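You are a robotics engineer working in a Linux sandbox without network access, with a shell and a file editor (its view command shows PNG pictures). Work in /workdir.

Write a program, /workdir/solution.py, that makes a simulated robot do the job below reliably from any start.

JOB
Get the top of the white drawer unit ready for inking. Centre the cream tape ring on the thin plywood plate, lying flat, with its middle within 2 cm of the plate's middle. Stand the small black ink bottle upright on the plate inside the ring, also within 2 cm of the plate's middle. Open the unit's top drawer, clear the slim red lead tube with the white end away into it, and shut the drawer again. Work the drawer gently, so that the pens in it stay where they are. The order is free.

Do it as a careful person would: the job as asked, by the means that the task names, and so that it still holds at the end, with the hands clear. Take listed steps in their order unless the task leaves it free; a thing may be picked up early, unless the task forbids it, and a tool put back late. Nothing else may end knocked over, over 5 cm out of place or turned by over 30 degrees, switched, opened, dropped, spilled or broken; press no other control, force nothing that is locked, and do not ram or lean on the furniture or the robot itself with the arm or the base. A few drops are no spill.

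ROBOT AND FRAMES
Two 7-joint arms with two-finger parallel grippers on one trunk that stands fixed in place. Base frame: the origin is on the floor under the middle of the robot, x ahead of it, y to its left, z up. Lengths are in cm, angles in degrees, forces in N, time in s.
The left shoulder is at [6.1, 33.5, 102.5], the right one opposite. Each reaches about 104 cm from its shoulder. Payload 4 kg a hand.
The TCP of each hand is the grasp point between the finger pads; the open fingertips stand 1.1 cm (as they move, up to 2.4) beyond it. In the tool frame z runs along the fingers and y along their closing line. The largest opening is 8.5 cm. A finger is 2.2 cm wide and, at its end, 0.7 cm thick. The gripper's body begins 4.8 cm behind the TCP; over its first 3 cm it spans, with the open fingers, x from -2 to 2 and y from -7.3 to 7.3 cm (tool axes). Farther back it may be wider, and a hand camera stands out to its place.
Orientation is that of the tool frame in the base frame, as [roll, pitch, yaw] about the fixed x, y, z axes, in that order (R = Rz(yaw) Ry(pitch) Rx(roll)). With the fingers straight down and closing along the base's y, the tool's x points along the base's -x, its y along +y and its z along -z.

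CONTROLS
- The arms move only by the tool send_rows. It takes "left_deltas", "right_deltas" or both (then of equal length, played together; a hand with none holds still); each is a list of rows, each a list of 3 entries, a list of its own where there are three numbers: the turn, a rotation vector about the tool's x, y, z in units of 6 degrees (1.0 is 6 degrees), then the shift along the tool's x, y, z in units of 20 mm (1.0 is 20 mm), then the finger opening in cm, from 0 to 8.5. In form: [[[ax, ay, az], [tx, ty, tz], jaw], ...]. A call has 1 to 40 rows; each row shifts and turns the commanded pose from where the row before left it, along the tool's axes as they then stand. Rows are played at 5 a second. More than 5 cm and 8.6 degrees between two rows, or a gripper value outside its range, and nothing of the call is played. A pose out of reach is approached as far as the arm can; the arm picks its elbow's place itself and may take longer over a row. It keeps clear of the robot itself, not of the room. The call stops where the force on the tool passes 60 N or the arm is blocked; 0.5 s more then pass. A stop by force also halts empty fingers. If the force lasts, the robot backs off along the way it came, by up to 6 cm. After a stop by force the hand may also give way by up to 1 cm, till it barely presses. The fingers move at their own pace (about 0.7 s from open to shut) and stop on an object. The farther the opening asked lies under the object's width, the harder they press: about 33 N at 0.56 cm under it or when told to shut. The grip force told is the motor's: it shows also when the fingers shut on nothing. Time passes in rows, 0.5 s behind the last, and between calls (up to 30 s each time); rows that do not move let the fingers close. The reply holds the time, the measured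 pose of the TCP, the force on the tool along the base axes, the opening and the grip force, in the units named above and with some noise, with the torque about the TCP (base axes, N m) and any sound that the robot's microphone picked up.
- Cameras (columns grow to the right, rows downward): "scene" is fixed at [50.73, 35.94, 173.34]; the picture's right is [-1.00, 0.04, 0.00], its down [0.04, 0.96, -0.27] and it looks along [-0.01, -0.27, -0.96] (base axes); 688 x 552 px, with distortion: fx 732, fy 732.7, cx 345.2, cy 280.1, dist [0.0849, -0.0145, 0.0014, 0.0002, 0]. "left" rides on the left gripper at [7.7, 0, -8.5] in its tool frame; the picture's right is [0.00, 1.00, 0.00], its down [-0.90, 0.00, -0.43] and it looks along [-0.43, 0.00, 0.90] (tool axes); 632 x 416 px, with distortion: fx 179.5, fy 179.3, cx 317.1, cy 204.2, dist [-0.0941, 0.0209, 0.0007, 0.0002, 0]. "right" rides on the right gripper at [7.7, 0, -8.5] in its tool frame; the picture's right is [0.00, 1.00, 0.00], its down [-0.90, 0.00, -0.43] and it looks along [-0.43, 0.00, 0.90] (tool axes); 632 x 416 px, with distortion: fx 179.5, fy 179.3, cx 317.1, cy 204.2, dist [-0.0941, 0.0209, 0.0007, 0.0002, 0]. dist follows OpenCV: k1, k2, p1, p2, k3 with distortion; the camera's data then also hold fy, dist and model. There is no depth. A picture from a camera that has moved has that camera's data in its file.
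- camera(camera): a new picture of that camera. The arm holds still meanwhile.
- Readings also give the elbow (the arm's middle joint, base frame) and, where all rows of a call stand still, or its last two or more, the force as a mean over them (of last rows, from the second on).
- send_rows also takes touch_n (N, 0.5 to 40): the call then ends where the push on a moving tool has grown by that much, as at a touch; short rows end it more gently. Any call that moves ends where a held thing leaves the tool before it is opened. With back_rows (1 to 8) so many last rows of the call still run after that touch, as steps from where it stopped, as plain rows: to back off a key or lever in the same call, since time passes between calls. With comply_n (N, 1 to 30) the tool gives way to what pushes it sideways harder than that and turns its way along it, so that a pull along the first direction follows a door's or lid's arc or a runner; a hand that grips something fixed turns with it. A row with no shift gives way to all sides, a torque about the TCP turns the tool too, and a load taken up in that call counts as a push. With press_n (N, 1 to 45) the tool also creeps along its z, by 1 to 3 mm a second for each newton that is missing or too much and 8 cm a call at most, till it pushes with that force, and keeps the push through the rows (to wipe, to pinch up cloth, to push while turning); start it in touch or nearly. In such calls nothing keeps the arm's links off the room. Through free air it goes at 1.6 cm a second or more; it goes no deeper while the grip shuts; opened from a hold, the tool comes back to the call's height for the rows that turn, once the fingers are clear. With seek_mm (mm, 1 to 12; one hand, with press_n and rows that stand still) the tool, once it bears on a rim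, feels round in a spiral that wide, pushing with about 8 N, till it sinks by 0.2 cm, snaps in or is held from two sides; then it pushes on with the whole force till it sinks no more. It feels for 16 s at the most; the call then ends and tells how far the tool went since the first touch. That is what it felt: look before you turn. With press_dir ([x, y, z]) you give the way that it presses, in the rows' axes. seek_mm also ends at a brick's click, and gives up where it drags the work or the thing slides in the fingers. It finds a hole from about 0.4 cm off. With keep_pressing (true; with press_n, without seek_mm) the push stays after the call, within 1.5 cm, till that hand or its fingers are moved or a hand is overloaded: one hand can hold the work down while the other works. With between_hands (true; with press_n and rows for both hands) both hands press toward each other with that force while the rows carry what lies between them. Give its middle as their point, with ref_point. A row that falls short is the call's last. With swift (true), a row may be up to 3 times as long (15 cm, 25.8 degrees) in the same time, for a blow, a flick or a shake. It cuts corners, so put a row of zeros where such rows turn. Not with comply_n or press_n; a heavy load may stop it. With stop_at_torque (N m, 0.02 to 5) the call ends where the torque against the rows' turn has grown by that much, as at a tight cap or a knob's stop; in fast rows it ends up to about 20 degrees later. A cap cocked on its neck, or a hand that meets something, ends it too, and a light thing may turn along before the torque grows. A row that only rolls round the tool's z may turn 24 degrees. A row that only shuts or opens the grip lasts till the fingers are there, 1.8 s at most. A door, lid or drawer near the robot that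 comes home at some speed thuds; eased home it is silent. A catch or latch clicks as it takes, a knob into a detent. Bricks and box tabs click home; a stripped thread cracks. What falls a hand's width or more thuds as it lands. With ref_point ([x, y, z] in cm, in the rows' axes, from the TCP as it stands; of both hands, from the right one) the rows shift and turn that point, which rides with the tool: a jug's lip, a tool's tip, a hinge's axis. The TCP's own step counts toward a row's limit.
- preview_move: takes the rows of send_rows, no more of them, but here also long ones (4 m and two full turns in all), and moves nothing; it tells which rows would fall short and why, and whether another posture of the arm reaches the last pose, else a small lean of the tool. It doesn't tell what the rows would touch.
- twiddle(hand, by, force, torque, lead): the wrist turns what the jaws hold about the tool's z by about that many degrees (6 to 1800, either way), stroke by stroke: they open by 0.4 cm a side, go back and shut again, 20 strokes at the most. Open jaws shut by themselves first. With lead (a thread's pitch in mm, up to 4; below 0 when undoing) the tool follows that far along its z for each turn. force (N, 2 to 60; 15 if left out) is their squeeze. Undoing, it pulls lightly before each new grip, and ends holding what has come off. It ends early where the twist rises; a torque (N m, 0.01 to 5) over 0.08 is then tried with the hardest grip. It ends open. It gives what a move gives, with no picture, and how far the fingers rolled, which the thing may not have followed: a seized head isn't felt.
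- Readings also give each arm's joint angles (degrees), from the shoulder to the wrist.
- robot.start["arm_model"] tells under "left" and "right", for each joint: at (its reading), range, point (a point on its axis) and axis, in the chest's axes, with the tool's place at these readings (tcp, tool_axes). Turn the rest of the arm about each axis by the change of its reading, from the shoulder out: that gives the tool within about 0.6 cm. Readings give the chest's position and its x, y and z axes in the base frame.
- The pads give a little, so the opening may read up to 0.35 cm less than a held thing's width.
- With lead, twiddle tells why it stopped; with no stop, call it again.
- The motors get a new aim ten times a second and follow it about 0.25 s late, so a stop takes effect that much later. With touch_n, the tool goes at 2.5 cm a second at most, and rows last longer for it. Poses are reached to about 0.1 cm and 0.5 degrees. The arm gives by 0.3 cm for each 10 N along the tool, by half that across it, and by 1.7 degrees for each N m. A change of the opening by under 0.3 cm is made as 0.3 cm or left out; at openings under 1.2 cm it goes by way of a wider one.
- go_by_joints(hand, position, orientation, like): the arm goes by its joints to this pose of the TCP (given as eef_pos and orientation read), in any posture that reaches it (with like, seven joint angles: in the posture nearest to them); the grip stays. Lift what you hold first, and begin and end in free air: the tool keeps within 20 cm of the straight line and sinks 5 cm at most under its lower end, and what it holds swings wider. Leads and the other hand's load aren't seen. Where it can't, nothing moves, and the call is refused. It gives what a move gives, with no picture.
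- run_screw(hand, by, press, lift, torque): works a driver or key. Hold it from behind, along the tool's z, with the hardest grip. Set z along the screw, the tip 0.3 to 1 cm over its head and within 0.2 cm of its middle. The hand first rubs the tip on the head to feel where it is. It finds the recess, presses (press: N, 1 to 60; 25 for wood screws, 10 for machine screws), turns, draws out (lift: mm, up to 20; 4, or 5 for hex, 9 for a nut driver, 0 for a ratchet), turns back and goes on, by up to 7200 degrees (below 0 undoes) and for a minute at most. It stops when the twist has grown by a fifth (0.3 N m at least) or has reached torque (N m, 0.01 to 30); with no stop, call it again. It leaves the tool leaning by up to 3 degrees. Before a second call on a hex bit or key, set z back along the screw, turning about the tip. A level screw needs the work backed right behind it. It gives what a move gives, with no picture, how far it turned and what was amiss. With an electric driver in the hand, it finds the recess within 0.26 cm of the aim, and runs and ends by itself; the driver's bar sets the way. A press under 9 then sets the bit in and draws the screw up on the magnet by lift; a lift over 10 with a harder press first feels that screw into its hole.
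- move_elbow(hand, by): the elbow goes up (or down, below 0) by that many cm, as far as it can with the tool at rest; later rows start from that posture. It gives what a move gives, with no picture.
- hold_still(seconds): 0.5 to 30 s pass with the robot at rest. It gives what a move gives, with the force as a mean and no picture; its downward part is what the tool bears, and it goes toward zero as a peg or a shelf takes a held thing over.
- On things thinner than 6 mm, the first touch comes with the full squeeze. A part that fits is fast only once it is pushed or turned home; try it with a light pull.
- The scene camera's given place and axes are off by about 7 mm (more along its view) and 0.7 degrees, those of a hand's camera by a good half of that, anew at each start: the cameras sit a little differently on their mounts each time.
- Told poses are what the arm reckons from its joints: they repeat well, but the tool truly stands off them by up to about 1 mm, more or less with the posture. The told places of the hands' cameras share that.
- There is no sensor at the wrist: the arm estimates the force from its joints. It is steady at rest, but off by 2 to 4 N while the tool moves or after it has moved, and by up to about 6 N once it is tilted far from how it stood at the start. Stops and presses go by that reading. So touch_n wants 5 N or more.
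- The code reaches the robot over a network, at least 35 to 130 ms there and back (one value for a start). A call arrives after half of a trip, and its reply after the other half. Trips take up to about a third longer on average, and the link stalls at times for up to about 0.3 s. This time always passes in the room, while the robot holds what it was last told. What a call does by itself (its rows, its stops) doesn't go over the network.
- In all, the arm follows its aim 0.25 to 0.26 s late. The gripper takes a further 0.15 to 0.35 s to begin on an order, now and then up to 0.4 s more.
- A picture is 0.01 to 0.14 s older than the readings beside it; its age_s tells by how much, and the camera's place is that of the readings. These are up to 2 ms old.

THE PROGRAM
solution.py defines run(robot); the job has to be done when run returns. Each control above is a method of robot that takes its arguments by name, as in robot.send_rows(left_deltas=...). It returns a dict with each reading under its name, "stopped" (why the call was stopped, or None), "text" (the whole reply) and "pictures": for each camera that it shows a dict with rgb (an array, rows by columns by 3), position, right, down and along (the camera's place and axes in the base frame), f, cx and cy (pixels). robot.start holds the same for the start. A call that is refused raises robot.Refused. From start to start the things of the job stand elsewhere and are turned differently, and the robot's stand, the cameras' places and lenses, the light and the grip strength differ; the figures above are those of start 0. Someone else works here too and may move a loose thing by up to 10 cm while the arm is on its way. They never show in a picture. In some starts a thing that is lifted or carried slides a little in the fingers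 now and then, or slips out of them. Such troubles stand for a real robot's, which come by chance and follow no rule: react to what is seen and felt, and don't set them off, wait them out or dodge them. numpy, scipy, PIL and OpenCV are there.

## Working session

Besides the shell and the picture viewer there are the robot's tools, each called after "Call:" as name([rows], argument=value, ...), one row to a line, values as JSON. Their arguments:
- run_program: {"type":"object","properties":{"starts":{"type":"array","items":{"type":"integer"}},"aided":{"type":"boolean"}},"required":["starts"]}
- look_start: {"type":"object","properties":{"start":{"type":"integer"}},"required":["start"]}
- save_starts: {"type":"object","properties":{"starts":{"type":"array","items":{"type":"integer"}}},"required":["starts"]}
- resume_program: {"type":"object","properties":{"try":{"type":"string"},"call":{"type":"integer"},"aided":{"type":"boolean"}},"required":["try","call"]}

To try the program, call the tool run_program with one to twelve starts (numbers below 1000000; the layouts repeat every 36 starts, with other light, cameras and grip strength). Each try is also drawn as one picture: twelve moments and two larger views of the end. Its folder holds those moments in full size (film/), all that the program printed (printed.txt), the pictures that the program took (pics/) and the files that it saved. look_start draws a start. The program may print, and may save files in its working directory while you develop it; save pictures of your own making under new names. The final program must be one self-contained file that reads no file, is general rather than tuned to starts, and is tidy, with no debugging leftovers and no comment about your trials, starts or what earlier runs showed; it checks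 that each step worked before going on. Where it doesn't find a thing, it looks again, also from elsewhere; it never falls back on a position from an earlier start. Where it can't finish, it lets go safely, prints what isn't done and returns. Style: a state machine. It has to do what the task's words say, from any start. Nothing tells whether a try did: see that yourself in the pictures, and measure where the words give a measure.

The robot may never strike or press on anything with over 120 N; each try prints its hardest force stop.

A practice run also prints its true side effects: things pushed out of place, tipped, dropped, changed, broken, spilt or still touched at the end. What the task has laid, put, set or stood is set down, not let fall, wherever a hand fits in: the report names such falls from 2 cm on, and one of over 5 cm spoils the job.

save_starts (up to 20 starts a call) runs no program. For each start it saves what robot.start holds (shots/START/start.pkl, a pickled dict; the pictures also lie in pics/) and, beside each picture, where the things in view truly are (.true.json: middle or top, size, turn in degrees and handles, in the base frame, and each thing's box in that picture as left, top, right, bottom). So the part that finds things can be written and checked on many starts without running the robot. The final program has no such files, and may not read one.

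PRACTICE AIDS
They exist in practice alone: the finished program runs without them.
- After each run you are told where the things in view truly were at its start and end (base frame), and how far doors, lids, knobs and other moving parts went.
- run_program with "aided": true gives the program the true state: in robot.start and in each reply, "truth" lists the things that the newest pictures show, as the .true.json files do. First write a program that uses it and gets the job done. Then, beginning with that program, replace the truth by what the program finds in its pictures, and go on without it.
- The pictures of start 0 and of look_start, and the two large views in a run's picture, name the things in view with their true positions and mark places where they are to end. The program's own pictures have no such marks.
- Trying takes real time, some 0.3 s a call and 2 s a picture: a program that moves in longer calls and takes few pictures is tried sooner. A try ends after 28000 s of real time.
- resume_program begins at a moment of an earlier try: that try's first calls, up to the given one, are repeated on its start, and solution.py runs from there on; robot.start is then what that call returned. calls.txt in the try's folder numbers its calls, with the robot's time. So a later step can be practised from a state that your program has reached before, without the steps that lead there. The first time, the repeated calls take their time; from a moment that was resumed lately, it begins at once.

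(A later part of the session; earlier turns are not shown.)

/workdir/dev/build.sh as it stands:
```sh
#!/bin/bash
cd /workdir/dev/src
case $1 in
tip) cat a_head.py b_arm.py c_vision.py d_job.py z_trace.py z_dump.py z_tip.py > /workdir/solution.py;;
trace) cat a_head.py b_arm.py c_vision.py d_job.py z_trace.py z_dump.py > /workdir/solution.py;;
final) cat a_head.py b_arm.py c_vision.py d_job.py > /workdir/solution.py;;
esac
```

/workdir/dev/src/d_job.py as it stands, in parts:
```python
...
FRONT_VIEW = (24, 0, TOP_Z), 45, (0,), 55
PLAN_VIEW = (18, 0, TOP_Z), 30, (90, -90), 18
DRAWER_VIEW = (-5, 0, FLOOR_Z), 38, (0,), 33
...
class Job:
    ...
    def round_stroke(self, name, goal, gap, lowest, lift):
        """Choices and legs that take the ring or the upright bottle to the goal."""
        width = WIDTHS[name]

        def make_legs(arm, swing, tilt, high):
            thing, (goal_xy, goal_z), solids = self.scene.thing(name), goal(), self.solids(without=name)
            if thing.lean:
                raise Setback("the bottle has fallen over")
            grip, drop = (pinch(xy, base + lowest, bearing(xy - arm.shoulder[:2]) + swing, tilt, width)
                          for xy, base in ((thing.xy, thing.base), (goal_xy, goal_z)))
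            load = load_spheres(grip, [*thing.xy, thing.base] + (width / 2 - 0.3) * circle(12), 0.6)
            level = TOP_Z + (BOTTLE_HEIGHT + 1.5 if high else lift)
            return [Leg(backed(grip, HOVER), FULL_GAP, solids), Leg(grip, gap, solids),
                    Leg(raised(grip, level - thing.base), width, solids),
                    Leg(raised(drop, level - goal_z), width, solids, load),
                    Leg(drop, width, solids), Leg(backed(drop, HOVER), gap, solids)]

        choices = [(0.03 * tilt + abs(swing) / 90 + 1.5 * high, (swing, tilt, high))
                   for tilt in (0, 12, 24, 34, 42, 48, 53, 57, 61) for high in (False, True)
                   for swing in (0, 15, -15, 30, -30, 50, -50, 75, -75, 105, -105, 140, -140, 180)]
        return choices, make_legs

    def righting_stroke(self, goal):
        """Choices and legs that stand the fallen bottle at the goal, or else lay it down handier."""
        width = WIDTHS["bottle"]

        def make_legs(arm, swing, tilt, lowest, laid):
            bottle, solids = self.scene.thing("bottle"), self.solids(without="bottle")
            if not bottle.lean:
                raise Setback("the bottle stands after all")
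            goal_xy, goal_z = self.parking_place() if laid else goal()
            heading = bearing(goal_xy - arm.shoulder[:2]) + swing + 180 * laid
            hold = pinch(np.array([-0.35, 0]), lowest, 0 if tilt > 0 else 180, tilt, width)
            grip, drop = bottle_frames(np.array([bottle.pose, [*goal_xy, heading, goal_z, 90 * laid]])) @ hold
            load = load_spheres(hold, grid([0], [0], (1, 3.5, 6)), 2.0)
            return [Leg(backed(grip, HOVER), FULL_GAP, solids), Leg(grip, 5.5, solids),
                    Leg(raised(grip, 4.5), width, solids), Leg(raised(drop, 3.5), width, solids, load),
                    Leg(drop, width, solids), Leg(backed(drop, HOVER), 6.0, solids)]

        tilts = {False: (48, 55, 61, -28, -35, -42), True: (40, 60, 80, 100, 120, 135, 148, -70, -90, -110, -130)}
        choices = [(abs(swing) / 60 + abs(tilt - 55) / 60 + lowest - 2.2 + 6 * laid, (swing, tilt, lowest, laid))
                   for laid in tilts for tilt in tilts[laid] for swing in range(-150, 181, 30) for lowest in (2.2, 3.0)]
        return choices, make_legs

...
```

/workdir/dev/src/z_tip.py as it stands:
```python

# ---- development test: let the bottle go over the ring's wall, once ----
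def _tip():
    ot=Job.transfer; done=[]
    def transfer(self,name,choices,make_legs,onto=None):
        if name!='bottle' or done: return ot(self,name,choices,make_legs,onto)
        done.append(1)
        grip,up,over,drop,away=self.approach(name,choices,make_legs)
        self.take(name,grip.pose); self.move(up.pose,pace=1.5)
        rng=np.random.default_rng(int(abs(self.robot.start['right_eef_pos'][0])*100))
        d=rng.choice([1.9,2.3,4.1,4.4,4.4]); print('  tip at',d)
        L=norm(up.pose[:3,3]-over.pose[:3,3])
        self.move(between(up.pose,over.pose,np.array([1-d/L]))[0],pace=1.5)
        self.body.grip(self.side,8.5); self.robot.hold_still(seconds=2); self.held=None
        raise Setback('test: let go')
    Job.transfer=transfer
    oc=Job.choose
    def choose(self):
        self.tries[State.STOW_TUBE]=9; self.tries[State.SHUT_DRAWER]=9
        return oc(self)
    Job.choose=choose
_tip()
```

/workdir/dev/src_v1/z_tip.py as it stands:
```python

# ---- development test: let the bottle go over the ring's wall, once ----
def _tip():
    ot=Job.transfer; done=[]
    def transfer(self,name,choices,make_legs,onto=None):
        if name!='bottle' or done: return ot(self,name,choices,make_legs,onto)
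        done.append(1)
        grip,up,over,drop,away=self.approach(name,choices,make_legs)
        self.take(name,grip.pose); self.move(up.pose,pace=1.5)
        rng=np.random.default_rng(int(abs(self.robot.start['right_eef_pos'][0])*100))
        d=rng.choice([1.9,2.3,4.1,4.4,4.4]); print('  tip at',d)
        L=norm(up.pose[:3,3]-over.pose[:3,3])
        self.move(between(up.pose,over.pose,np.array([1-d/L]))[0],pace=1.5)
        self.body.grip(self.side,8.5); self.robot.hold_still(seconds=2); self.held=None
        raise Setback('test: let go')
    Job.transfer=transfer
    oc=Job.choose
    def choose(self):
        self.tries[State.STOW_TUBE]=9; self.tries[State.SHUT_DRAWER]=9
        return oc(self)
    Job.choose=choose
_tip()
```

```bash
cd /workdir/dev; python - <<'E'
p='src/d_job.py'; s=open(p).read()
a=s.index('        choices = [(abs(swing) / 60 + abs(tilt - 55)'); b=s.index('        return choices, make_legs',a)
s=s[:a]+'''        choices = [(abs(swing) / 60 + abs(tilt - 55) / 60 + lowest - 2.2 + laid * (6 + abs(swing) / 20),
                    (swing, tilt, lowest, laid))
                   for laid in tilts for tilt in tilts[laid] for swing in range(-150, 181, 30) for lowest in (2.2, 3.0)]
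'''+s[b:]
open(p,'w').write(s)
E
python tr.py 2 9 10 12 33 0 3; python - <<'E'
p='/workdir/dev/src/z_tip.py'; s=open(p).read()
s=s.replace("rng.choice([1.9,2.3,4.1,4.4,4.4])","rng.choice([1.2,1.5,1.9,3.9,4.0,4.2])")
open(p,'w').write(s)
E
./build.sh tip; python -c "import ast;ast.parse(open('/workdir/solution.py').read())"; grep -h "tip at" ../runs/011*/log.txt
```

```text
2 ['-29:l0,80,3.0,LAY>r0,61,2.2,S> 1s', '156:l60,48,2.2,S> 1s', '38:l-120,100,2.2,LAY>l-120,100,2.2,LAY>l-120,100,2.2,LAY> 2s', '131:l30,61,2.2,S> 1s']
9 ['44:NONE 1s', '154:l60,-35,2.2,S> 1s', '12:l-150,100,2.2,LAY>r150,100,2.2,LAY>r150,100,2.2,LAY> 2s', '213:r0,48,2.2,S> 0s']
10 ['55:NONE 1s', '145:l0,-42,2.2,S> 1s', '39:l-90,100,2.2,LAY>l0,61,2.2,S> 1s', '138:l0,61,2.2,S> 0s']
12 ['-30:l0,80,3.0,LAY>r0,55,2.2,S> 1s', '234:NONE 1s', '-37:l-120,100,2.2,LAY>r120,100,2.2,LAY>r120,100,2.2,LAY> 2s', '142:r0,61,2.2,S> 0s']
33 ['-7:l0,80,3.0,LAY>r0,61,2.2,S> 1s', '188:l30,-28,2.2,S> 1s', '49:l0,80,2.2,LAY>r0,61,2.2,S> 1s', '151:r0,55,2.2,S> 0s']
0 ['16:l30,61,2.2,S> 1s', '152:l60,55,2.2,S> 1s', '-55:l0,80,2.2,LAY>r0,55,2.2,S> 1s', '122:r0,61,2.2,S> 0s']
3 ['-50:l30,61,2.2,S> 0s', '148:l30,48,2.2,S> 1s', '36:l0,80,2.2,LAY>r0,55,2.2,S> 1s', '190:r30,48,2.2,S> 0s']
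  tip at 2.3
  tip at 4.4
  tip at 4.1
  tip at 2.3
  tip at 2.3
  tip at 2.3
```

```bash
cd /workdir/dev; grep "tip at" ../runs/011*/log.txt; sed -i 's/rng.choice(\[1.2,1.5,1.9,3.9,4.0,4.2\])/rng.choice([1.5,1.9,2.1,2.3,3.9])/' src/z_tip.py; ./build.sh tip
```

```text
../runs/011_start0/log.txt:  tip at 2.3
../runs/011_start1/log.txt:  tip at 4.4
../runs/011_start12/log.txt:  tip at 4.1
../runs/011_start20/log.txt:  tip at 2.3
../runs/011_start5/log.txt:  tip at 2.3
../runs/011_start9/log.txt:  tip at 2.3
```

Call:
run_program(starts=[9,0,3,14,20,22], aided=true)

```text
start 9: the program crashed; ended at 68 s after 33 calls; force stops 0; side effects: table ink tipped; picture: runs/012_start9/film.png
truly, at the start (base frame, cm): drafting tape middle [79.7, 22.1, 71.3], turned -45.0 degrees; plywood blank middle [77.8, 24.1, 70.2], turned 45.0 degrees; ink bottle middle [79.2, 1.4, 73.3], turned -45.0 degrees; white unit top drawer middle [76.6, 15.8, 61.0], slid to 0.6 (shut 0.0, open 38.0); lead tube middle [67.2, 12.5, 70.4], turned 26.0 degrees; brochure middle [50.4, 51.0, 71.2], turned -45.0 degrees; ink bottle cap middle [79.2, 1.4, 76.2], turned -45.0 degrees
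truly, at the end (base frame, cm): drafting tape middle [78.0, 24.6, 71.3], turned -41.0 degrees; plywood blank middle [77.8, 24.1, 70.2], turned 45.0 degrees; ink bottle middle [77.9, 25.7, 73.3], turned -10.0 degrees; white unit top drawer middle [76.6, 15.8, 61.0], slid to 0.6 (shut 0.0, open 38.0); lead tube middle [67.2, 12.5, 70.4], turned 26.0 degrees; ink bottle cap middle [78.1, 28.2, 74.8], turned -10.0 degrees; white unit second drawer middle [75.0, 14.2, 49.9], slid to 3.0 (shut 0.0, open 38.0); folded drafting arm middle [103.2, -7.1, 75.3], turned -58.0 degrees; spring clip jaw middle [62.1, 5.1, 48.4], turned to -0.0 degrees (shut 0.0, open 24.0); brochure middle [50.4, 51.0, 71.2], turned -45.0 degrees; folded drafting arm protractor head middle [89.6, -21.4, 76.6], turned to -0.0 degrees (shut -45.0, open 45.0)
truly, parts that move: white unit top drawer slides from 0 (shut) to 380 (open) mm: 6 at the start, 6 to 6 on the way, 6 at the end; folded drafting arm protractor head turns from -45 (shut) to 45 (open) degrees: -0 at the start, -0 to -0 on the way, -0 at the end; spring clip jaw turns from 0 (shut) to 24 (open) degrees: -0 at the start, -0 to -0 on the way, -0 at the end; spring clip jaw turns from 0 (shut) to 24 (open) degrees: -0 at the start, -0 to -0 on the way, -0 at the end; spring clip jaw turns from 0 (shut) to 24 (open) degrees: -0 at the start, -0 to -0 on the way, -0 at the end; spring clip jaw turns from 0 (shut) to 24 (open) degrees: -0 at the start, -0 to -0 on the way, -0 at the end; white unit second drawer slides from 0 (shut) to 380 (open) mm: 30 at the start, 30 to 30 on the way, 30 at the end; white unit third drawer slides from 0 (shut) to 380 (open) mm: 0 at the start, 0 to 0 on the way, 0 at the end
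STAND_BOTTLE: test: let go
Traceback (most recent call last):
  File "solution.py", line 1759, in run
    Job(robot).run()
    ~~~~~~~~~~~~~~^^
  File "solution.py", line 1237, in run
    state = getattr(self, state.name.lower())()
  File "solution.py", line 1695, in g
    print('==',s.name); self.now=s.name; return f(self)
                                                ~^^^^^^
  File "solution.py", line 1552, in survey
    usual = [DRAWER_VIEW] * ((scene.travel or 0) > 6) + [FRONT_VIEW, PLAN_VIEW]
            ~~~~~~~~~~~~~~^~~~~~~~~~~~~~~~~~~~~~~~~~~
TypeError: can't multiply sequence by non-int of type 'numpy.bool'

start 0: the program crashed; ended at 66 s after 36 calls; force stops 0; side effects: table ink tipped; picture: runs/012_start0/film.png
truly, at the start (base frame, cm): drafting tape middle [69.1, 25.6, 71.3], turned -45.0 degrees; plywood blank middle [67.2, 27.6, 70.2], turned 45.0 degrees; ink bottle middle [68.6, 5.0, 73.3], turned -45.0 degrees; white unit top drawer middle [66.0, 19.3, 61.0], slid to 0.6 (shut 0.0, open 38.0); lead tube middle [59.8, 13.9, 70.4], turned -113.0 degrees; ink bottle cap middle [68.6, 5.0, 76.2], turned -45.0 degrees; folded drafting arm protractor head middle [79.0, -17.8, 76.6], turned to -0.0 degrees (shut -45.0, open 45.0); brochure middle [39.8, 54.6, 71.2], turned -45.0 degrees; folded drafting arm middle [92.6, -3.5, 75.3], turned -58.0 degrees
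truly, at the end (base frame, cm): drafting tape middle [67.1, 27.7, 71.3], turned -43.0 degrees; plywood blank middle [67.2, 27.6, 70.2], turned 45.0 degrees; ink bottle middle [66.3, 28.5, 73.3], turned -32.0 degrees; white unit top drawer middle [66.0, 19.3, 61.0], slid to 0.6 (shut 0.0, open 38.0); lead tube middle [59.8, 13.9, 70.4], turned -113.0 degrees; ink bottle cap middle [64.7, 30.4, 74.8], turned -32.0 degrees; white unit second drawer middle [64.4, 17.8, 49.9], slid to 3.0 (shut 0.0, open 38.0); folded drafting arm middle [92.6, -3.5, 75.3], turned -58.0 degrees; spring clip jaw middle [56.6, 3.2, 48.4], turned to -0.0 degrees (shut 0.0, open 24.0); brochure middle [39.8, 54.6, 71.2], turned -45.0 degrees; folded drafting arm protractor head middle [79.0, -17.8, 76.6], turned to -0.0 degrees (shut -45.0, open 45.0)
truly, parts that move: white unit top drawer slides from 0 (shut) to 380 (open) mm: 6 at the start, 6 to 6 on the way, 6 at the end; folded drafting arm protractor head turns from -45 (shut) to 45 (open) degrees: -0 at the start, -0 to -0 on the way, -0 at the end; spring clip jaw turns from 0 (shut) to 24 (open) degrees: -0 at the start, -0 to -0 on the way, -0 at the end; spring clip jaw turns from 0 (shut) to 24 (open) degrees: -0 at the start, -0 to -0 on the way, -0 at the end; white unit second drawer slides from 0 (shut) to 380 (open) mm: 30 at the start, 30 to 30 on the way, 30 at the end; spring clip jaw turns from 0 (shut) to 24 (open) degrees: -0 at the start, -0 to -0 on the way, -0 at the end; spring clip jaw turns from 0 (shut) to 24 (open) degrees: -0 at the start, -0 to -0 on the way, -0 at the end; white unit third drawer slides from 0 (shut) to 380 (open) mm: 0 at the start, 0 to 0 on the way, 0 at the end
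STAND_BOTTLE: test: let go
Traceback (most recent call last):
  File "solution.py", line 1759, in run
    Job(robot).run()
    ~~~~~~~~~~~~~~^^
  File "solution.py", line 1237, in run
    state = getattr(self, state.name.lower())()
  File "solution.py", line 1695, in g
    print('==',s.name); self.now=s.name; return f(self)
                                                ~^^^^^^
  File "solution.py", line 1552, in survey
    usual = [DRAWER_VIEW] * ((scene.travel or 0) > 6) + [FRONT_VIEW, PLAN_VIEW]
            ~~~~~~~~~~~~~~^~~~~~~~~~~~~~~~~~~~~~~~~~~
TypeError: can't multiply sequence by non-int of type 'numpy.bool'

start 3: the program crashed; ended at 65 s after 33 calls; force stops 0; side effects: table ink tipped; picture: runs/012_start3/film.png
truly, at the start (base frame, cm): drafting tape middle [72.7, 29.2, 71.3], turned -45.0 degrees; plywood blank middle [70.7, 31.1, 70.2], turned 45.0 degrees; ink bottle middle [72.1, 8.5, 73.3], turned -45.0 degrees; white unit top drawer middle [69.5, 22.9, 61.0], slid to 0.6 (shut 0.0, open 38.0); lead tube middle [56.6, 22.8, 70.4], turned -39.0 degrees; folded drafting arm protractor head middle [82.5, -14.3, 76.6], turned to -0.0 degrees (shut -45.0, open 45.0); ink bottle cap middle [72.1, 8.5, 76.2], turned -45.0 degrees
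truly, at the end (base frame, cm): drafting tape middle [70.8, 31.2, 71.3], turned -53.0 degrees; plywood blank middle [70.7, 31.2, 70.2], turned 45.0 degrees; ink bottle middle [73.5, 19.3, 71.6], turned 160.0 degrees; white unit top drawer middle [69.5, 22.9, 61.0], slid to 0.6 (shut 0.0, open 38.0); lead tube middle [56.6, 22.8, 70.4], turned -39.0 degrees; ink bottle cap middle [73.1, 16.4, 71.6], turned 160.0 degrees; folded drafting arm middle [96.1, 0.0, 75.3], turned -58.0 degrees; white unit second drawer middle [67.9, 21.3, 49.9], slid to 3.0 (shut 0.0, open 38.0); spring clip jaw middle [55.0, 12.1, 48.4], turned to -0.0 degrees (shut 0.0, open 24.0); spring clip jaw middle [60.1, 6.8, 48.4], turned to -0.0 degrees (shut 0.0, open 24.0); spring clip jaw middle [49.2, 17.7, 48.4], turned to -0.0 degrees (shut 0.0, open 24.0); folded drafting arm protractor head middle [82.5, -14.3, 76.6], turned to -0.0 degrees (shut -45.0, open 45.0); brochure middle [43.4, 58.1, 71.2], turned -45.0 degrees
truly, parts that move: white unit top drawer slides from 0 (shut) to 380 (open) mm: 6 at the start, 6 to 6 on the way, 6 at the end; folded drafting arm protractor head turns from -45 (shut) to 45 (open) degrees: -0 at the start, -0 to -0 on the way, -0 at the end; spring clip jaw turns from 0 (shut) to 24 (open) degrees: -0 at the start, -0 to -0 on the way, -0 at the end; spring clip jaw turns from 0 (shut) to 24 (open) degrees: -0 at the start, -0 to -0 on the way, -0 at the end; spring clip jaw turns from 0 (shut) to 24 (open) degrees: -0 at the start, -0 to -0 on the way, -0 at the end; white unit second drawer slides from 0 (shut) to 380 (open) mm: 30 at the start, 30 to 30 on the way, 30 at the end; white unit third drawer slides from 0 (shut) to 380 (open) mm: 0 at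 the start, 0 to 0 on the way, 0 at the end
STAND_BOTTLE: test: let go
Traceback (most recent call last):
  File "solution.py", line 1759, in run
    Job(robot).run()
    ~~~~~~~~~~~~~~^^
  File "solution.py", line 1237, in run
    state = getattr(self, state.name.lower())()
  File "solution.py", line 1695, in g
    print('==',s.name); self.now=s.name; return f(self)
                                                ~^^^^^^
  File "solution.py", line 1552, in survey
    usual = [DRAWER_VIEW] * ((scene.travel or 0) > 6) + [FRONT_VIEW, PLAN_VIEW]
            ~~~~~~~~~~~~~~^~~~~~~~~~~~~~~~~~~~~~~~~~~
TypeError: can't multiply sequence by non-int of type 'numpy.bool'

start 14: the program crashed; ended at 70 s after 34 calls; force stops 0; side effects: table ink tipped; picture: runs/012_start14/film.png
truly, at the start (base frame, cm): drafting tape middle [72.7, 29.2, 71.3], turned -45.0 degrees; plywood blank middle [70.7, 31.1, 70.2], turned 45.0 degrees; ink bottle middle [72.1, 8.5, 73.3], turned -45.0 degrees; white unit top drawer middle [69.5, 22.9, 61.0], slid to 0.6 (shut 0.0, open 38.0); lead tube middle [68.4, 14.8, 70.4], turned -112.0 degrees; ink bottle cap middle [72.1, 8.5, 76.2], turned -45.0 degrees; folded drafting arm protractor head middle [82.5, -14.3, 76.6], turned to -0.0 degrees (shut -45.0, open 45.0); brochure middle [43.4, 58.1, 71.2], turned -45.0 degrees; folded drafting arm middle [96.1, 0.0, 75.3], turned -58.0 degrees; white unit second drawer middle [67.9, 21.3, 49.9], slid to 3.0 (shut 0.0, open 38.0)
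truly, at the end (base frame, cm): drafting tape middle [70.5, 31.6, 71.3], turned -44.0 degrees; plywood blank middle [70.7, 31.1, 70.2], turned 45.0 degrees; ink bottle middle [69.7, 32.3, 73.3], turned -45.0 degrees; white unit top drawer middle [69.5, 22.9, 61.0], slid to 0.6 (shut 0.0, open 38.0); lead tube middle [68.4, 14.8, 70.4], turned -112.0 degrees; ink bottle cap middle [68.1, 34.3, 74.7], turned -45.0 degrees; white unit second drawer middle [67.9, 21.3, 49.9], slid to 3.0 (shut 0.0, open 38.0); folded drafting arm middle [96.1, 0.0, 75.3], turned -58.0 degrees; brochure middle [43.4, 58.1, 71.2], turned -45.0 degrees
truly, parts that move: white unit top drawer slides from 0 (shut) to 380 (open) mm: 6 at the start, 6 to 6 on the way, 6 at the end; folded drafting arm protractor head turns from -45 (shut) to 45 (open) degrees: -0 at the start, -0 to -0 on the way, -0 at the end; white unit second drawer slides from 0 (shut) to 380 (open) mm: 30 at the start, 30 to 30 on the way, 30 at the end; spring clip jaw turns from 0 (shut) to 24 (open) degrees: -0 at the start, -0 to -0 on the way, -0 at the end; spring clip jaw turns from 0 (shut) to 24 (open) degrees: -0 at the start, -0 to -0 on the way, -0 at the end; spring clip jaw turns from 0 (shut) to 24 (open) degrees: -0 at the start, -0 to -0 on the way, -0 at the end; white unit third drawer slides from 0 (shut) to 380 (open) mm: 0 at the start, 0 to 0 on the way, 0 at the end
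STAND_BOTTLE: test: let go
Traceback (most recent call last):
  File "solution.py", line 1759, in run
    Job(robot).run()
    ~~~~~~~~~~~~~~^^
  File "solution.py", line 1237, in run
    state = getattr(self, state.name.lower())()
  File "solution.py", line 1695, in g
    print('==',s.name); self.now=s.name; return f(self)
                                                ~^^^^^^
  File "solution.py", line 1552, in survey
    usual = [DRAWER_VIEW] * ((scene.travel or 0) > 6) + [FRONT_VIEW, PLAN_VIEW]
            ~~~~~~~~~~~~~~^~~~~~~~~~~~~~~~~~~~~~~~~~~
TypeError: can't multiply sequence by non-int of type 'numpy.bool'

start 20: the program crashed; ended at 65 s after 37 calls; force stops 0; side effects: table ink tipped; picture: runs/012_start20/film.png
truly, at the start (base frame, cm): drafting tape middle [69.1, 25.6, 71.3], turned -45.0 degrees; plywood blank middle [67.2, 27.6, 70.2], turned 45.0 degrees; ink bottle middle [68.6, 4.9, 73.3], turned -45.0 degrees; white unit top drawer middle [66.0, 19.3, 61.0], slid to 0.6 (shut 0.0, open 38.0); lead tube middle [60.3, 7.0, 70.4], turned -38.0 degrees; ink bottle cap middle [68.6, 4.9, 76.2], turned -45.0 degrees; folded drafting arm protractor head middle [79.0, -17.9, 76.6], turned to -0.0 degrees (shut -45.0, open 45.0); brochure middle [39.8, 54.6, 71.2], turned -45.0 degrees; folded drafting arm middle [92.6, -3.6, 75.3], turned -58.0 degrees
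truly, at the end (base frame, cm): drafting tape middle [67.2, 28.0, 71.3], turned -44.0 degrees; plywood blank middle [67.2, 27.6, 70.2], turned 45.0 degrees; ink bottle middle [66.9, 29.0, 73.3], turned -25.0 degrees; white unit top drawer middle [66.0, 19.3, 61.0], slid to 0.6 (shut 0.0, open 38.0); lead tube middle [60.3, 7.0, 70.4], turned -38.0 degrees; ink bottle cap middle [66.1, 31.4, 74.8], turned -25.0 degrees; white unit second drawer middle [64.4, 17.7, 49.9], slid to 3.0 (shut 0.0, open 38.0); folded drafting arm middle [92.6, -3.6, 75.3], turned -58.0 degrees; spring clip jaw middle [51.5, 8.6, 48.4], turned to -0.0 degrees (shut 0.0, open 24.0); spring clip jaw middle [45.7, 14.1, 48.4], turned to -0.0 degrees (shut 0.0, open 24.0); brochure middle [39.8, 54.6, 71.2], turned -45.0 degrees; spring clip jaw middle [56.6, 3.2, 48.4], turned to -0.0 degrees (shut 0.0, open 24.0); folded drafting arm protractor head middle [79.0, -17.9, 76.6], turned to -0.0 degrees (shut -45.0, open 45.0)
truly, parts that move: white unit top drawer slides from 0 (shut) to 380 (open) mm: 6 at the start, 6 to 6 on the way, 6 at the end; folded drafting arm protractor head turns from -45 (shut) to 45 (open) degrees: -0 at the start, -0 to -0 on the way, -0 at the end; spring clip jaw turns from 0 (shut) to 24 (open) degrees: -0 at the start, -0 to -0 on the way, -0 at the end; spring clip jaw turns from 0 (shut) to 24 (open) degrees: -0 at the start, -0 to -0 on the way, -0 at the end; white unit second drawer slides from 0 (shut) to 380 (open) mm: 30 at the start, 30 to 30 on the way, 30 at the end; spring clip jaw turns from 0 (shut) to 24 (open) degrees: -0 at the start, -0 to -0 on the way, -0 at the end; white unit third drawer slides from 0 (shut) to 380 (open) mm: 0 at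 the start, 0 to 0 on the way, 0 at the end
STAND_BOTTLE: test: let go
Traceback (most recent call last):
  File "solution.py", line 1759, in run
    Job(robot).run()
    ~~~~~~~~~~~~~~^^
  File "solution.py", line 1237, in run
    state = getattr(self, state.name.lower())()
  File "solution.py", line 1695, in g
    print('==',s.name); self.now=s.name; return f(self)
                                                ~^^^^^^
  File "solution.py", line 1552, in survey
    usual = [DRAWER_VIEW] * ((scene.travel or 0) > 6) + [FRONT_VIEW, PLAN_VIEW]
            ~~~~~~~~~~~~~~^~~~~~~~~~~~~~~~~~~~~~~~~~~
TypeError: can't multiply sequence by non-int of type 'numpy.bool'

start 22: the program crashed; ended at 0 s after 0 calls; force stops 0; side effects: none; picture: runs/012_start22/film.png
truly, at the start (base frame, cm): drafting tape middle [72.7, 36.3, 71.3], turned -45.0 degrees; plywood blank middle [70.7, 38.2, 70.2], turned 45.0 degrees; ink bottle middle [72.1, 15.6, 73.3], turned -45.0 degrees; white unit top drawer middle [69.5, 29.9, 61.0], slid to 0.6 (shut 0.0, open 38.0); lead tube middle [54.7, 34.1, 70.4], turned -138.0 degrees; lettering machine write button middle [9.9, 96.5, 81.2], slid to -0.0 (shut 0.0, open 0.3); lettering machine p key middle [7.8, 93.3, 81.2], slid to -0.0 (shut 0.0, open 0.3); lettering machine o key middle [5.8, 95.3, 81.2], slid to -0.0 (shut 0.0, open 0.3); lettering machine l key middle [4.5, 92.6, 81.2], slid to -0.0 (shut 0.0, open 0.3); lettering machine clear key middle [3.3, 89.9, 81.2], slid to -0.0 (shut 0.0, open 0.3); lettering machine i key middle [3.9, 97.2, 81.2], slid to -0.0 (shut 0.0, open 0.3); lettering machine k key middle [2.5, 94.6, 81.2], slid to -0.0 (shut 0.0, open 0.3); lettering machine u key middle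 [1.9, 99.2, 81.2], slid to -0.0 (shut 0.0, open 0.3); lettering machine j key middle [0.5, 96.6, 81.2], slid to -0.0 (shut 0.0, open 0.3); lettering machine m key middle [-0.8, 94.0, 81.2], slid to -0.0 (shut 0.0, open 0.3); lettering machine y key middle [-0.1, 101.2, 81.2], slid to -0.0 (shut 0.0, open 0.3)
truly, at the end (base frame, cm): drafting tape middle [72.7, 36.3, 71.3], turned -45.0 degrees; plywood blank middle [70.7, 38.2, 70.2], turned 45.0 degrees; ink bottle middle [72.1, 15.6, 73.3], turned -45.0 degrees; white unit top drawer middle [69.5, 29.9, 61.0], slid to 0.6 (shut 0.0, open 38.0); lead tube middle [54.7, 34.1, 70.4], turned -138.0 degrees; lettering machine write button middle [9.9, 96.5, 81.2], slid to -0.0 (shut 0.0, open 0.3); lettering machine p key middle [7.8, 93.3, 81.2], slid to -0.0 (shut 0.0, open 0.3); lettering machine o key middle [5.8, 95.3, 81.2], slid to -0.0 (shut 0.0, open 0.3); lettering machine l key middle [4.5, 92.6, 81.2], slid to -0.0 (shut 0.0, open 0.3); lettering machine clear key middle [3.3, 89.9, 81.2], slid to -0.0 (shut 0.0, open 0.3); lettering machine i key middle [3.9, 97.2, 81.2], slid to -0.0 (shut 0.0, open 0.3); lettering machine k key middle [2.5, 94.6, 81.2], slid to -0.0 (shut 0.0, open 0.3); lettering machine u key middle [1.9, 99.2, 81.2], slid to -0.0 (shut 0.0, open 0.3); lettering machine j key middle [0.5, 96.6, 81.2], slid to -0.0 (shut 0.0, open 0.3); lettering machine m key middle [-0.8, 94.0, 81.2], slid to -0.0 (shut 0.0, open 0.3); lettering machine y key middle [-0.1, 101.2, 81.2], slid to -0.0 (shut 0.0, open 0.3)
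truly, parts that move: white unit top drawer slides from 0 (shut) to 380 (open) mm: 6 at the start, 6 to 6 on the way, 6 at the end; lettering machine write button slides from 0 (shut) to 3 (open) mm: -0 at the start, -0 to -0 on the way, -0 at the end; lettering machine p key slides from 0 (shut) to 3 (open) mm: -0 at the start, -0 to -0 on the way, -0 at the end; lettering machine o key slides from 0 (shut) to 3 (open) mm: -0 at the start, -0 to -0 on the way, -0 at the end; lettering machine l key slides from 0 (shut) to 3 (open) mm: -0 at the start, -0 to -0 on the way, -0 at the end; lettering machine clear key slides from 0 (shut) to 3 (open) mm: -0 at the start, -0 to -0 on the way, -0 at the end; lettering machine i key slides from 0 (shut) to 3 (open) mm: -0 at the start, -0 to -0 on the way, -0 at the end; lettering machine k key slides from 0 (shut) to 3 (open) mm: -0 at the start, -0 to -0 on the way, -0 at the end
Traceback (most recent call last):
  File "solution.py", line 1759, in run
    Job(robot).run()
    ~~~~~~~~~~~~~~^^
  File "solution.py", line 1237, in run
    state = getattr(self, state.name.lower())()
  File "solution.py", line 1695, in g
    print('==',s.name); self.now=s.name; return f(self)
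                                                ~^^^^^^
  File "solution.py", line 1552, in survey
    usual = [DRAWER_VIEW] * ((scene.travel or 0) > 6) + [FRONT_VIEW, PLAN_VIEW]
            ~~~~~~~~~~~~~~^~~~~~~~~~~~~~~~~~~~~~~~~~~
TypeError: can't multiply sequence by non-int of type 'numpy.bool'
```

```bash
cd /workdir/dev; python - <<'E'
p='src/d_job.py'; s=open(p).read()
s=s.replace("usual = [DRAWER_VIEW] * ((scene.travel or 0) > 6) + [FRONT_VIEW, PLAN_VIEW]","usual = ([DRAWER_VIEW] if (scene.travel or 0) > 6 else []) + [FRONT_VIEW, PLAN_VIEW]")
open(p,'w').write(s)
E
python mock.py 0 0 5 9 22; ./build.sh tip; grep "tip at" ../runs/012*/log.txt; wc -l src/*
```

```text
0 t201 cpu4 hops32 r[30,55] r[60,18] OPEN:r[62,90,-30] STOW:r[30,33] STOW:l[0,0,0,0,[-10.2,-6.5],180,F] SHUT:l[36,-90,0] <SHUT_DRAWER: the drawer does not come home where it should> l[0,55] l[-90,5] CENT:l[0,12,F] STAN:l[0,12,F] l[0,55] l[-90,5] <The job is done.>
5 t186 cpu3 hops31 r[0,55] r[75,18] OPEN:r[36,-90,0] STOW:r[0,33] STOW:r[180,22,0,0,[-8.7,-6.5],0,F] SHUT:r[36,-90,-15] <SHUT_DRAWER: the drawer does not come home where it should> r[0,55] r[75,18] CENT:r[0,42,F] STAN:r[-30,53,F] r[0,55] r[75,18] <The job is done.>
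9 t172 cpu3 hops21 r[0,55] r[-30,18] OPEN:r[62,90,-15] STOW:r[15,33] STOW:r[0,12,0,0,[-10.2,-6.5],0,F] SHUT:r[62,90,-15] <SHUT_DRAWER: the drawer does not come home where it should> r[15,55] r[30,18] CENT:r[0,42,F] STAN:r[0,42,F] r[15,55] r[30,18] <The job is done.>
22 t222 cpu10 hops29 r[0,55] l[-90,5] OPEN:l[54,-90,15] STOW:l[15,33] STOW:l[180,0,0,0,[-11.7,-6.5],0,F] SHUT:l[36,90,-15] <SHUT_DRAWER: the drawer does not come home where it should> l[0,55] l[-90,5] CENT:l[0,12,F] STAN:l[0,12,F] l[15,55] l[-90,5] <The job is done.>
../runs/012_start0/log.txt:  tip at 1.9
../runs/012_start14/log.txt:  tip at 1.5
../runs/012_start20/log.txt:  tip at 1.9
../runs/012_start3/log.txt:  tip at 3.9
../runs/012_start9/log.txt:  tip at 1.9
  154 src/a_head.py
  385 src/b_arm.py
  619 src/c_vision.py
  512 src/d_job.py
   29 src/z_aided.py
   56 src/z_dump.py
   22 src/z_tip.py
   33 src/z_trace.py
 1810 total
```

Call:
run_program(starts=[9,0,3,14,20,22], aided=true)

```text
start 9: the program ran to its end; ended at 211 s after 67 calls; force stops 0; side effects: table ink tipped; picture: runs/013_start9/film.png
truly, at the start (base frame, cm): drafting tape middle [79.7, 22.1, 71.3], turned -45.0 degrees; plywood blank middle [77.8, 24.1, 70.2], turned 45.0 degrees; ink bottle middle [79.2, 1.4, 73.3], turned -45.0 degrees; white unit top drawer middle [76.6, 15.8, 61.0], slid to 0.6 (shut 0.0, open 38.0); lead tube middle [67.2, 12.5, 70.4], turned 26.0 degrees; brochure middle [50.4, 51.0, 71.2], turned -45.0 degrees; ink bottle cap middle [79.2, 1.4, 76.2], turned -45.0 degrees
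truly, at the end (base frame, cm): drafting tape middle [77.9, 24.2, 71.3], turned -43.0 degrees; plywood blank middle [77.8, 24.1, 70.2], turned 45.0 degrees; ink bottle middle [77.9, 25.3, 73.3], turned -9.0 degrees; white unit top drawer middle [76.6, 15.8, 61.0], slid to 0.6 (shut 0.0, open 38.0); lead tube middle [67.2, 12.5, 70.4], turned 26.0 degrees; ink bottle cap middle [78.2, 27.8, 74.8], turned -9.0 degrees; white unit second drawer middle [75.0, 14.2, 49.9], slid to 3.0 (shut 0.0, open 38.0); brochure middle [50.4, 51.0, 71.2], turned -45.0 degrees; folded drafting arm middle [103.2, -7.1, 75.3], turned -58.0 degrees; drawing stencil middle [67.1, 13.1, 47.3], turned -45.0 degrees
truly, parts that move: white unit top drawer slides from 0 (shut) to 380 (open) mm: 6 at the start, 6 to 6 on the way, 6 at the end; folded drafting arm protractor head turns from -45 (shut) to 45 (open) degrees: -0 at the start, -0 to -0 on the way, -0 at the end; spring clip jaw turns from 0 (shut) to 24 (open) degrees: -0 at the start, -0 to -0 on the way, -0 at the end; spring clip jaw turns from 0 (shut) to 24 (open) degrees: -0 at the start, -0 to -0 on the way, -0 at the end; spring clip jaw turns from 0 (shut) to 24 (open) degrees: -0 at the start, -0 to -0 on the way, -0 at the end; spring clip jaw turns from 0 (shut) to 24 (open) degrees: -0 at the start, -0 to -0 on the way, -0 at the end; white unit second drawer slides from 0 (shut) to 380 (open) mm: 30 at the start, 30 to 30 on the way, 30 at the end; white unit third drawer slides from 0 (shut) to 380 (open) mm: 0 at the start, 0 to 0 on the way, 0 at the end
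STAND_BOTTLE: test: let go
STAND_BOTTLE: no arm has a clear way to do it
STAND_BOTTLE: no arm has a clear way to do it
STAND_BOTTLE: no arm has a clear way to do it
STAND_BOTTLE: no arm has a clear way to do it
STAND_BOTTLE: no arm has a clear way to do it
Not done: the ink bottle does not stand in the ring; the lead tube was not seen in the drawer; the drawer is not shut.

start 0: the program ran to its end; ended at 234 s after 89 calls; force stops 0; side effects: none; picture: runs/013_start0/film.png
truly, at the start (base frame, cm): drafting tape middle [69.1, 25.6, 71.3], turned -45.0 degrees; plywood blank middle [67.2, 27.6, 70.2], turned 45.0 degrees; ink bottle middle [68.6, 5.0, 73.3], turned -45.0 degrees; white unit top drawer middle [66.0, 19.3, 61.0], slid to 0.6 (shut 0.0, open 38.0); lead tube middle [59.8, 13.9, 70.4], turned -113.0 degrees; ink bottle cap middle [68.6, 5.0, 76.2], turned -45.0 degrees; folded drafting arm protractor head middle [79.0, -17.8, 76.6], turned to -0.0 degrees (shut -45.0, open 45.0); brochure middle [39.8, 54.6, 71.2], turned -45.0 degrees; folded drafting arm middle [92.6, -3.5, 75.3], turned -58.0 degrees
truly, at the end (base frame, cm): drafting tape middle [67.2, 28.0, 71.3], turned -44.0 degrees; plywood blank middle [67.2, 27.6, 70.2], turned 45.0 degrees; ink bottle middle [67.2, 27.7, 73.7], turned -53.0 degrees; white unit top drawer middle [66.0, 19.3, 61.0], slid to 0.6 (shut 0.0, open 38.0); lead tube middle [59.8, 13.9, 70.4], turned -113.0 degrees; ink bottle cap middle [67.2, 27.7, 76.6], turned -53.0 degrees; brochure middle [39.8, 54.6, 71.2], turned -45.0 degrees; white unit second drawer middle [64.4, 17.8, 49.9], slid to 3.0 (shut 0.0, open 38.0); folded drafting arm middle [92.6, -3.5, 75.3],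 turned -58.0 degrees
truly, parts that move: white unit top drawer slides from 0 (shut) to 380 (open) mm: 6 at the start, 6 to 6 on the way, 6 at the end; folded drafting arm protractor head turns from -45 (shut) to 45 (open) degrees: -0 at the start, -0 to -0 on the way, -0 at the end; spring clip jaw turns from 0 (shut) to 24 (open) degrees: -0 at the start, -0 to -0 on the way, -0 at the end; spring clip jaw turns from 0 (shut) to 24 (open) degrees: -0 at the start, -0 to -0 on the way, -0 at the end; white unit second drawer slides from 0 (shut) to 380 (open) mm: 30 at the start, 30 to 30 on the way, 30 at the end; spring clip jaw turns from 0 (shut) to 24 (open) degrees: -0 at the start, -0 to -0 on the way, -0 at the end; spring clip jaw turns from 0 (shut) to 24 (open) degrees: -0 at the start, -0 to -0 on the way, -0 at the end; white unit third drawer slides from 0 (shut) to 380 (open) mm: 0 at the start, 0 to 0 on the way, 0 at the end
STAND_BOTTLE: test: let go
STAND_BOTTLE: the hand does not get in place for the bottle
Not done: the lead tube was not seen in the drawer; the drawer is not shut.

start 3: the program ran to its end; ended at 138 s after 58 calls; force stops 0; side effects: none; picture: runs/013_start3/film.png
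truly, at the start (base frame, cm): drafting tape middle [72.7, 29.2, 71.3], turned -45.0 degrees; plywood blank middle [70.7, 31.1, 70.2], turned 45.0 degrees; ink bottle middle [72.1, 8.5, 73.3], turned -45.0 degrees; white unit top drawer middle [69.5, 22.9, 61.0], slid to 0.6 (shut 0.0, open 38.0); lead tube middle [56.6, 22.8, 70.4], turned -39.0 degrees; folded drafting arm protractor head middle [82.5, -14.3, 76.6], turned to -0.0 degrees (shut -45.0, open 45.0); ink bottle cap middle [72.1, 8.5, 76.2], turned -45.0 degrees
truly, at the end (base frame, cm): drafting tape middle [70.8, 31.3, 71.3], turned -45.0 degrees; plywood blank middle [70.7, 31.1, 70.2], turned 45.0 degrees; ink bottle middle [71.2, 31.7, 73.7], turned 144.0 degrees; white unit top drawer middle [69.5, 22.9, 61.0], slid to 0.6 (shut 0.0, open 38.0); lead tube middle [56.6, 22.8, 70.4], turned -39.0 degrees; ink bottle cap middle [71.2, 31.7, 76.6], turned 144.0 degrees; folded drafting arm middle [96.1, 0.0, 75.3], turned -58.0 degrees; folded drafting arm protractor head middle [82.5, -14.3, 76.6], turned to -0.0 degrees (shut -45.0, open 45.0); spring clip jaw middle [60.1, 6.8, 48.4], turned to -0.0 degrees (shut 0.0, open 24.0); white unit second drawer middle [67.9, 21.3, 49.9], slid to 3.0 (shut 0.0, open 38.0); spring clip jaw middle [55.0, 12.1, 48.4], turned to -0.0 degrees (shut 0.0, open 24.0); spring clip jaw middle [49.2, 17.7, 48.4], turned to -0.0 degrees (shut 0.0, open 24.0)
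truly, parts that move: white unit top drawer slides from 0 (shut) to 380 (open) mm: 6 at the start, 6 to 6 on the way, 6 at the end; folded drafting arm protractor head turns from -45 (shut) to 45 (open) degrees: -0 at the start, -0 to -0 on the way, -0 at the end; spring clip jaw turns from 0 (shut) to 24 (open) degrees: -0 at the start, -0 to -0 on the way, -0 at the end; spring clip jaw turns from 0 (shut) to 24 (open) degrees: -0 at the start, -0 to -0 on the way, -0 at the end; spring clip jaw turns from 0 (shut) to 24 (open) degrees: -0 at the start, -0 to -0 on the way, -0 at the end; white unit second drawer slides from 0 (shut) to 380 (open) mm: 30 at the start, 30 to 30 on the way, 30 at the end; white unit third drawer slides from 0 (shut) to 380 (open) mm: 0 at the start, 0 to 0 on the way, 0 at the end
STAND_BOTTLE: test: let go
Not done: the lead tube was not seen in the drawer; the drawer is not shut.

start 14: the program ran to its end; ended at 160 s after 59 calls; force stops 0; side effects: none; picture: runs/013_start14/film.png
truly, at the start (base frame, cm): drafting tape middle [72.7, 29.2, 71.3], turned -45.0 degrees; plywood blank middle [70.7, 31.1, 70.2], turned 45.0 degrees; ink bottle middle [72.1, 8.5, 73.3], turned -45.0 degrees; white unit top drawer middle [69.5, 22.9, 61.0], slid to 0.6 (shut 0.0, open 38.0); lead tube middle [68.4, 14.8, 70.4], turned -112.0 degrees; ink bottle cap middle [72.1, 8.5, 76.2], turned -45.0 degrees; folded drafting arm protractor head middle [82.5, -14.3, 76.6], turned to -0.0 degrees (shut -45.0, open 45.0); brochure middle [43.4, 58.1, 71.2], turned -45.0 degrees; folded drafting arm middle [96.1, 0.0, 75.3], turned -58.0 degrees; white unit second drawer middle [67.9, 21.3, 49.9], slid to 3.0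 (shut 0.0, open 38.0)
truly, at the end (base frame, cm): drafting tape middle [70.6, 31.8, 71.3], turned -44.0 degrees; plywood blank middle [70.7, 31.1, 70.2], turned 45.0 degrees; ink bottle middle [70.4, 31.9, 73.7], turned -146.0 degrees; white unit top drawer middle [69.5, 22.9, 61.0], slid to 0.6 (shut 0.0, open 38.0); lead tube middle [68.4, 14.8, 70.4], turned -112.0 degrees; ink bottle cap middle [70.4, 31.9, 76.6], turned -146.0 degrees; brochure middle [43.4, 58.1, 71.2], turned -45.0 degrees; white unit second drawer middle [67.9, 21.3, 49.9], slid to 3.0 (shut 0.0, open 38.0); folded drafting arm middle [96.1, 0.0, 75.3], turned -58.0 degrees
truly, parts that move: white unit top drawer slides from 0 (shut) to 380 (open) mm: 6 at the start, 6 to 6 on the way, 6 at the end; folded drafting arm protractor head turns from -45 (shut) to 45 (open) degrees: -0 at the start, -0 to -0 on the way, -0 at the end; white unit second drawer slides from 0 (shut) to 380 (open) mm: 30 at the start, 30 to 30 on the way, 30 at the end; spring clip jaw turns from 0 (shut) to 24 (open) degrees: -0 at the start, -0 to -0 on the way, -0 at the end; spring clip jaw turns from 0 (shut) to 24 (open) degrees: -0 at the start, -0 to -0 on the way, -0 at the end; spring clip jaw turns from 0 (shut) to 24 (open) degrees: -0 at the start, -0 to -0 on the way, -0 at the end; white unit third drawer slides from 0 (shut) to 380 (open) mm: 0 at the start, 0 to 0 on the way, 0 at the end
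STAND_BOTTLE: test: let go
Not done: the lead tube was not seen in the drawer; the drawer is not shut.

start 20: the program ran to its end; ended at 182 s after 80 calls; force stops 0; side effects: none; picture: runs/013_start20/film.png
truly, at the start (base frame, cm): drafting tape middle [69.1, 25.6, 71.3], turned -45.0 degrees; plywood blank middle [67.2, 27.6, 70.2], turned 45.0 degrees; ink bottle middle [68.6, 4.9, 73.3], turned -45.0 degrees; white unit top drawer middle [66.0, 19.3, 61.0], slid to 0.6 (shut 0.0, open 38.0); lead tube middle [60.3, 7.0, 70.4], turned -38.0 degrees; ink bottle cap middle [68.6, 4.9, 76.2], turned -45.0 degrees; folded drafting arm protractor head middle [79.0, -17.9, 76.6], turned to -0.0 degrees (shut -45.0, open 45.0); brochure middle [39.8, 54.6, 71.2], turned -45.0 degrees; folded drafting arm middle [92.6, -3.6, 75.3], turned -58.0 degrees
truly, at the end (base frame, cm): drafting tape middle [67.3, 27.6, 71.3], turned -43.0 degrees; plywood blank middle [67.2, 27.6, 70.2], turned 45.0 degrees; ink bottle middle [67.5, 27.5, 73.7], turned -88.0 degrees; white unit top drawer middle [66.0, 19.3, 61.0], slid to 0.6 (shut 0.0, open 38.0); lead tube middle [60.3, 7.0, 70.4], turned -38.0 degrees; ink bottle cap middle [67.5, 27.5, 76.6], turned -88.0 degrees; brochure middle [39.8, 54.6, 71.2], turned -45.0 degrees; white unit second drawer middle [64.4, 17.7, 49.9], slid to 3.0 (shut 0.0, open 38.0); folded drafting arm middle [92.6, -3.6, 75.3], turned -58.0 degrees
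truly, parts that move: white unit top drawer slides from 0 (shut) to 380 (open) mm: 6 at the start, 6 to 6 on the way, 6 at the end; folded drafting arm protractor head turns from -45 (shut) to 45 (open) degrees: -0 at the start, -0 to -0 on the way, -0 at the end; spring clip jaw turns from 0 (shut) to 24 (open) degrees: -0 at the start, -0 to -0 on the way, -0 at the end; spring clip jaw turns from 0 (shut) to 24 (open) degrees: -0 at the start, -0 to -0 on the way, -0 at the end; white unit second drawer slides from 0 (shut) to 380 (open) mm: 30 at the start, 30 to 30 on the way, 30 at the end; spring clip jaw turns from 0 (shut) to 24 (open) degrees: -0 at the start, -0 to -0 on the way, -0 at the end; white unit third drawer slides from 0 (shut) to 380 (open) mm: 0 at the start, 0 to 0 on the way, 0 at the end
STAND_BOTTLE: test: let go
Not done: the lead tube was not seen in the drawer; the drawer is not shut.

start 22: the program ran to its end; ended at 138 s after 52 calls; force stops 0; side effects: none; picture: runs/013_start22/film.png
truly, at the start (base frame, cm): drafting tape middle [72.7, 36.3, 71.3], turned -45.0 degrees; plywood blank middle [70.7, 38.2, 70.2], turned 45.0 degrees; ink bottle middle [72.1, 15.6, 73.3], turned -45.0 degrees; white unit top drawer middle [69.5, 29.9, 61.0], slid to 0.6 (shut 0.0, open 38.0); lead tube middle [54.7, 34.1, 70.4], turned -138.0 degrees; lettering machine write button middle [9.9, 96.5, 81.2], slid to -0.0 (shut 0.0, open 0.3); lettering machine p key middle [7.8, 93.3, 81.2], slid to -0.0 (shut 0.0, open 0.3); lettering machine o key middle [5.8, 95.3, 81.2], slid to -0.0 (shut 0.0, open 0.3); lettering machine l key middle [4.5, 92.6, 81.2], slid to -0.0 (shut 0.0, open 0.3); lettering machine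 clear key middle [3.3, 89.9, 81.2], slid to -0.0 (shut 0.0, open 0.3); lettering machine i key middle [3.9, 97.2, 81.2], slid to -0.0 (shut 0.0, open 0.3); lettering machine k key middle [2.5, 94.6, 81.2], slid to -0.0 (shut 0.0, open 0.3); lettering machine u key middle [1.9, 99.2, 81.2], slid to -0.0 (shut 0.0, open 0.3); lettering machine j key middle [0.5, 96.6, 81.2], slid to -0.0 (shut 0.0, open 0.3); lettering machine m key middle [-0.8, 94.0, 81.2], slid to -0.0 (shut 0.0, open 0.3); lettering machine y key middle [-0.1, 101.2, 81.2], slid to -0.0 (shut 0.0, open 0.3)
truly, at the end (base frame, cm): drafting tape middle [70.7, 38.2, 71.3], turned -43.0 degrees; plywood blank middle [70.7, 38.2, 70.2], turned 45.0 degrees; ink bottle middle [70.6, 37.8, 73.7], turned -24.0 degrees; white unit top drawer middle [69.5, 29.9, 61.0], slid to 0.6 (shut 0.0, open 38.0); lead tube middle [54.7, 34.1, 70.4], turned -138.0 degrees; ink bottle cap middle [70.6, 37.8, 76.6], turned -24.0 degrees; brochure middle [43.4, 65.2, 71.2], turned -45.0 degrees; white unit second drawer middle [67.9, 28.4, 49.9], slid to 3.0 (shut 0.0, open 38.0); folded drafting arm middle [96.1, 7.1, 75.3], turned -58.0 degrees; drawing stencil middle [60.1, 27.2, 47.3], turned -45.0 degrees
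truly, parts that move: white unit top drawer slides from 0 (shut) to 380 (open) mm: 6 at the start, 6 to 6 on the way, 6 at the end; lettering machine write button slides from 0 (shut) to 3 (open) mm: -0 at the start, -0 to -0 on the way, -0 at the end; lettering machine p key slides from 0 (shut) to 3 (open) mm: -0 at the start, -0 to -0 on the way, -0 at the end; lettering machine o key slides from 0 (shut) to 3 (open) mm: -0 at the start, -0 to -0 on the way, -0 at the end; lettering machine l key slides from 0 (shut) to 3 (open) mm: -0 at the start, -0 to -0 on the way, -0 at the end; lettering machine clear key slides from 0 (shut) to 3 (open) mm: -0 at the start, -0 to -0 on the way, -0 at the end; lettering machine i key slides from 0 (shut) to 3 (open) mm: -0 at the start, -0 to -0 on the way, -0 at the end; lettering machine k key slides from 0 (shut) to 3 (open) mm: -0 at the start, -0 to -0 on the way, -0 at the end
A viewpoint is left out: the left arm did not arrive: None
CENTRE_RING: a move was refused: it found no way there; nothing moved
STAND_BOTTLE: test: let go
Not done: the lead tube was not seen in the drawer; the drawer is not shut.
```

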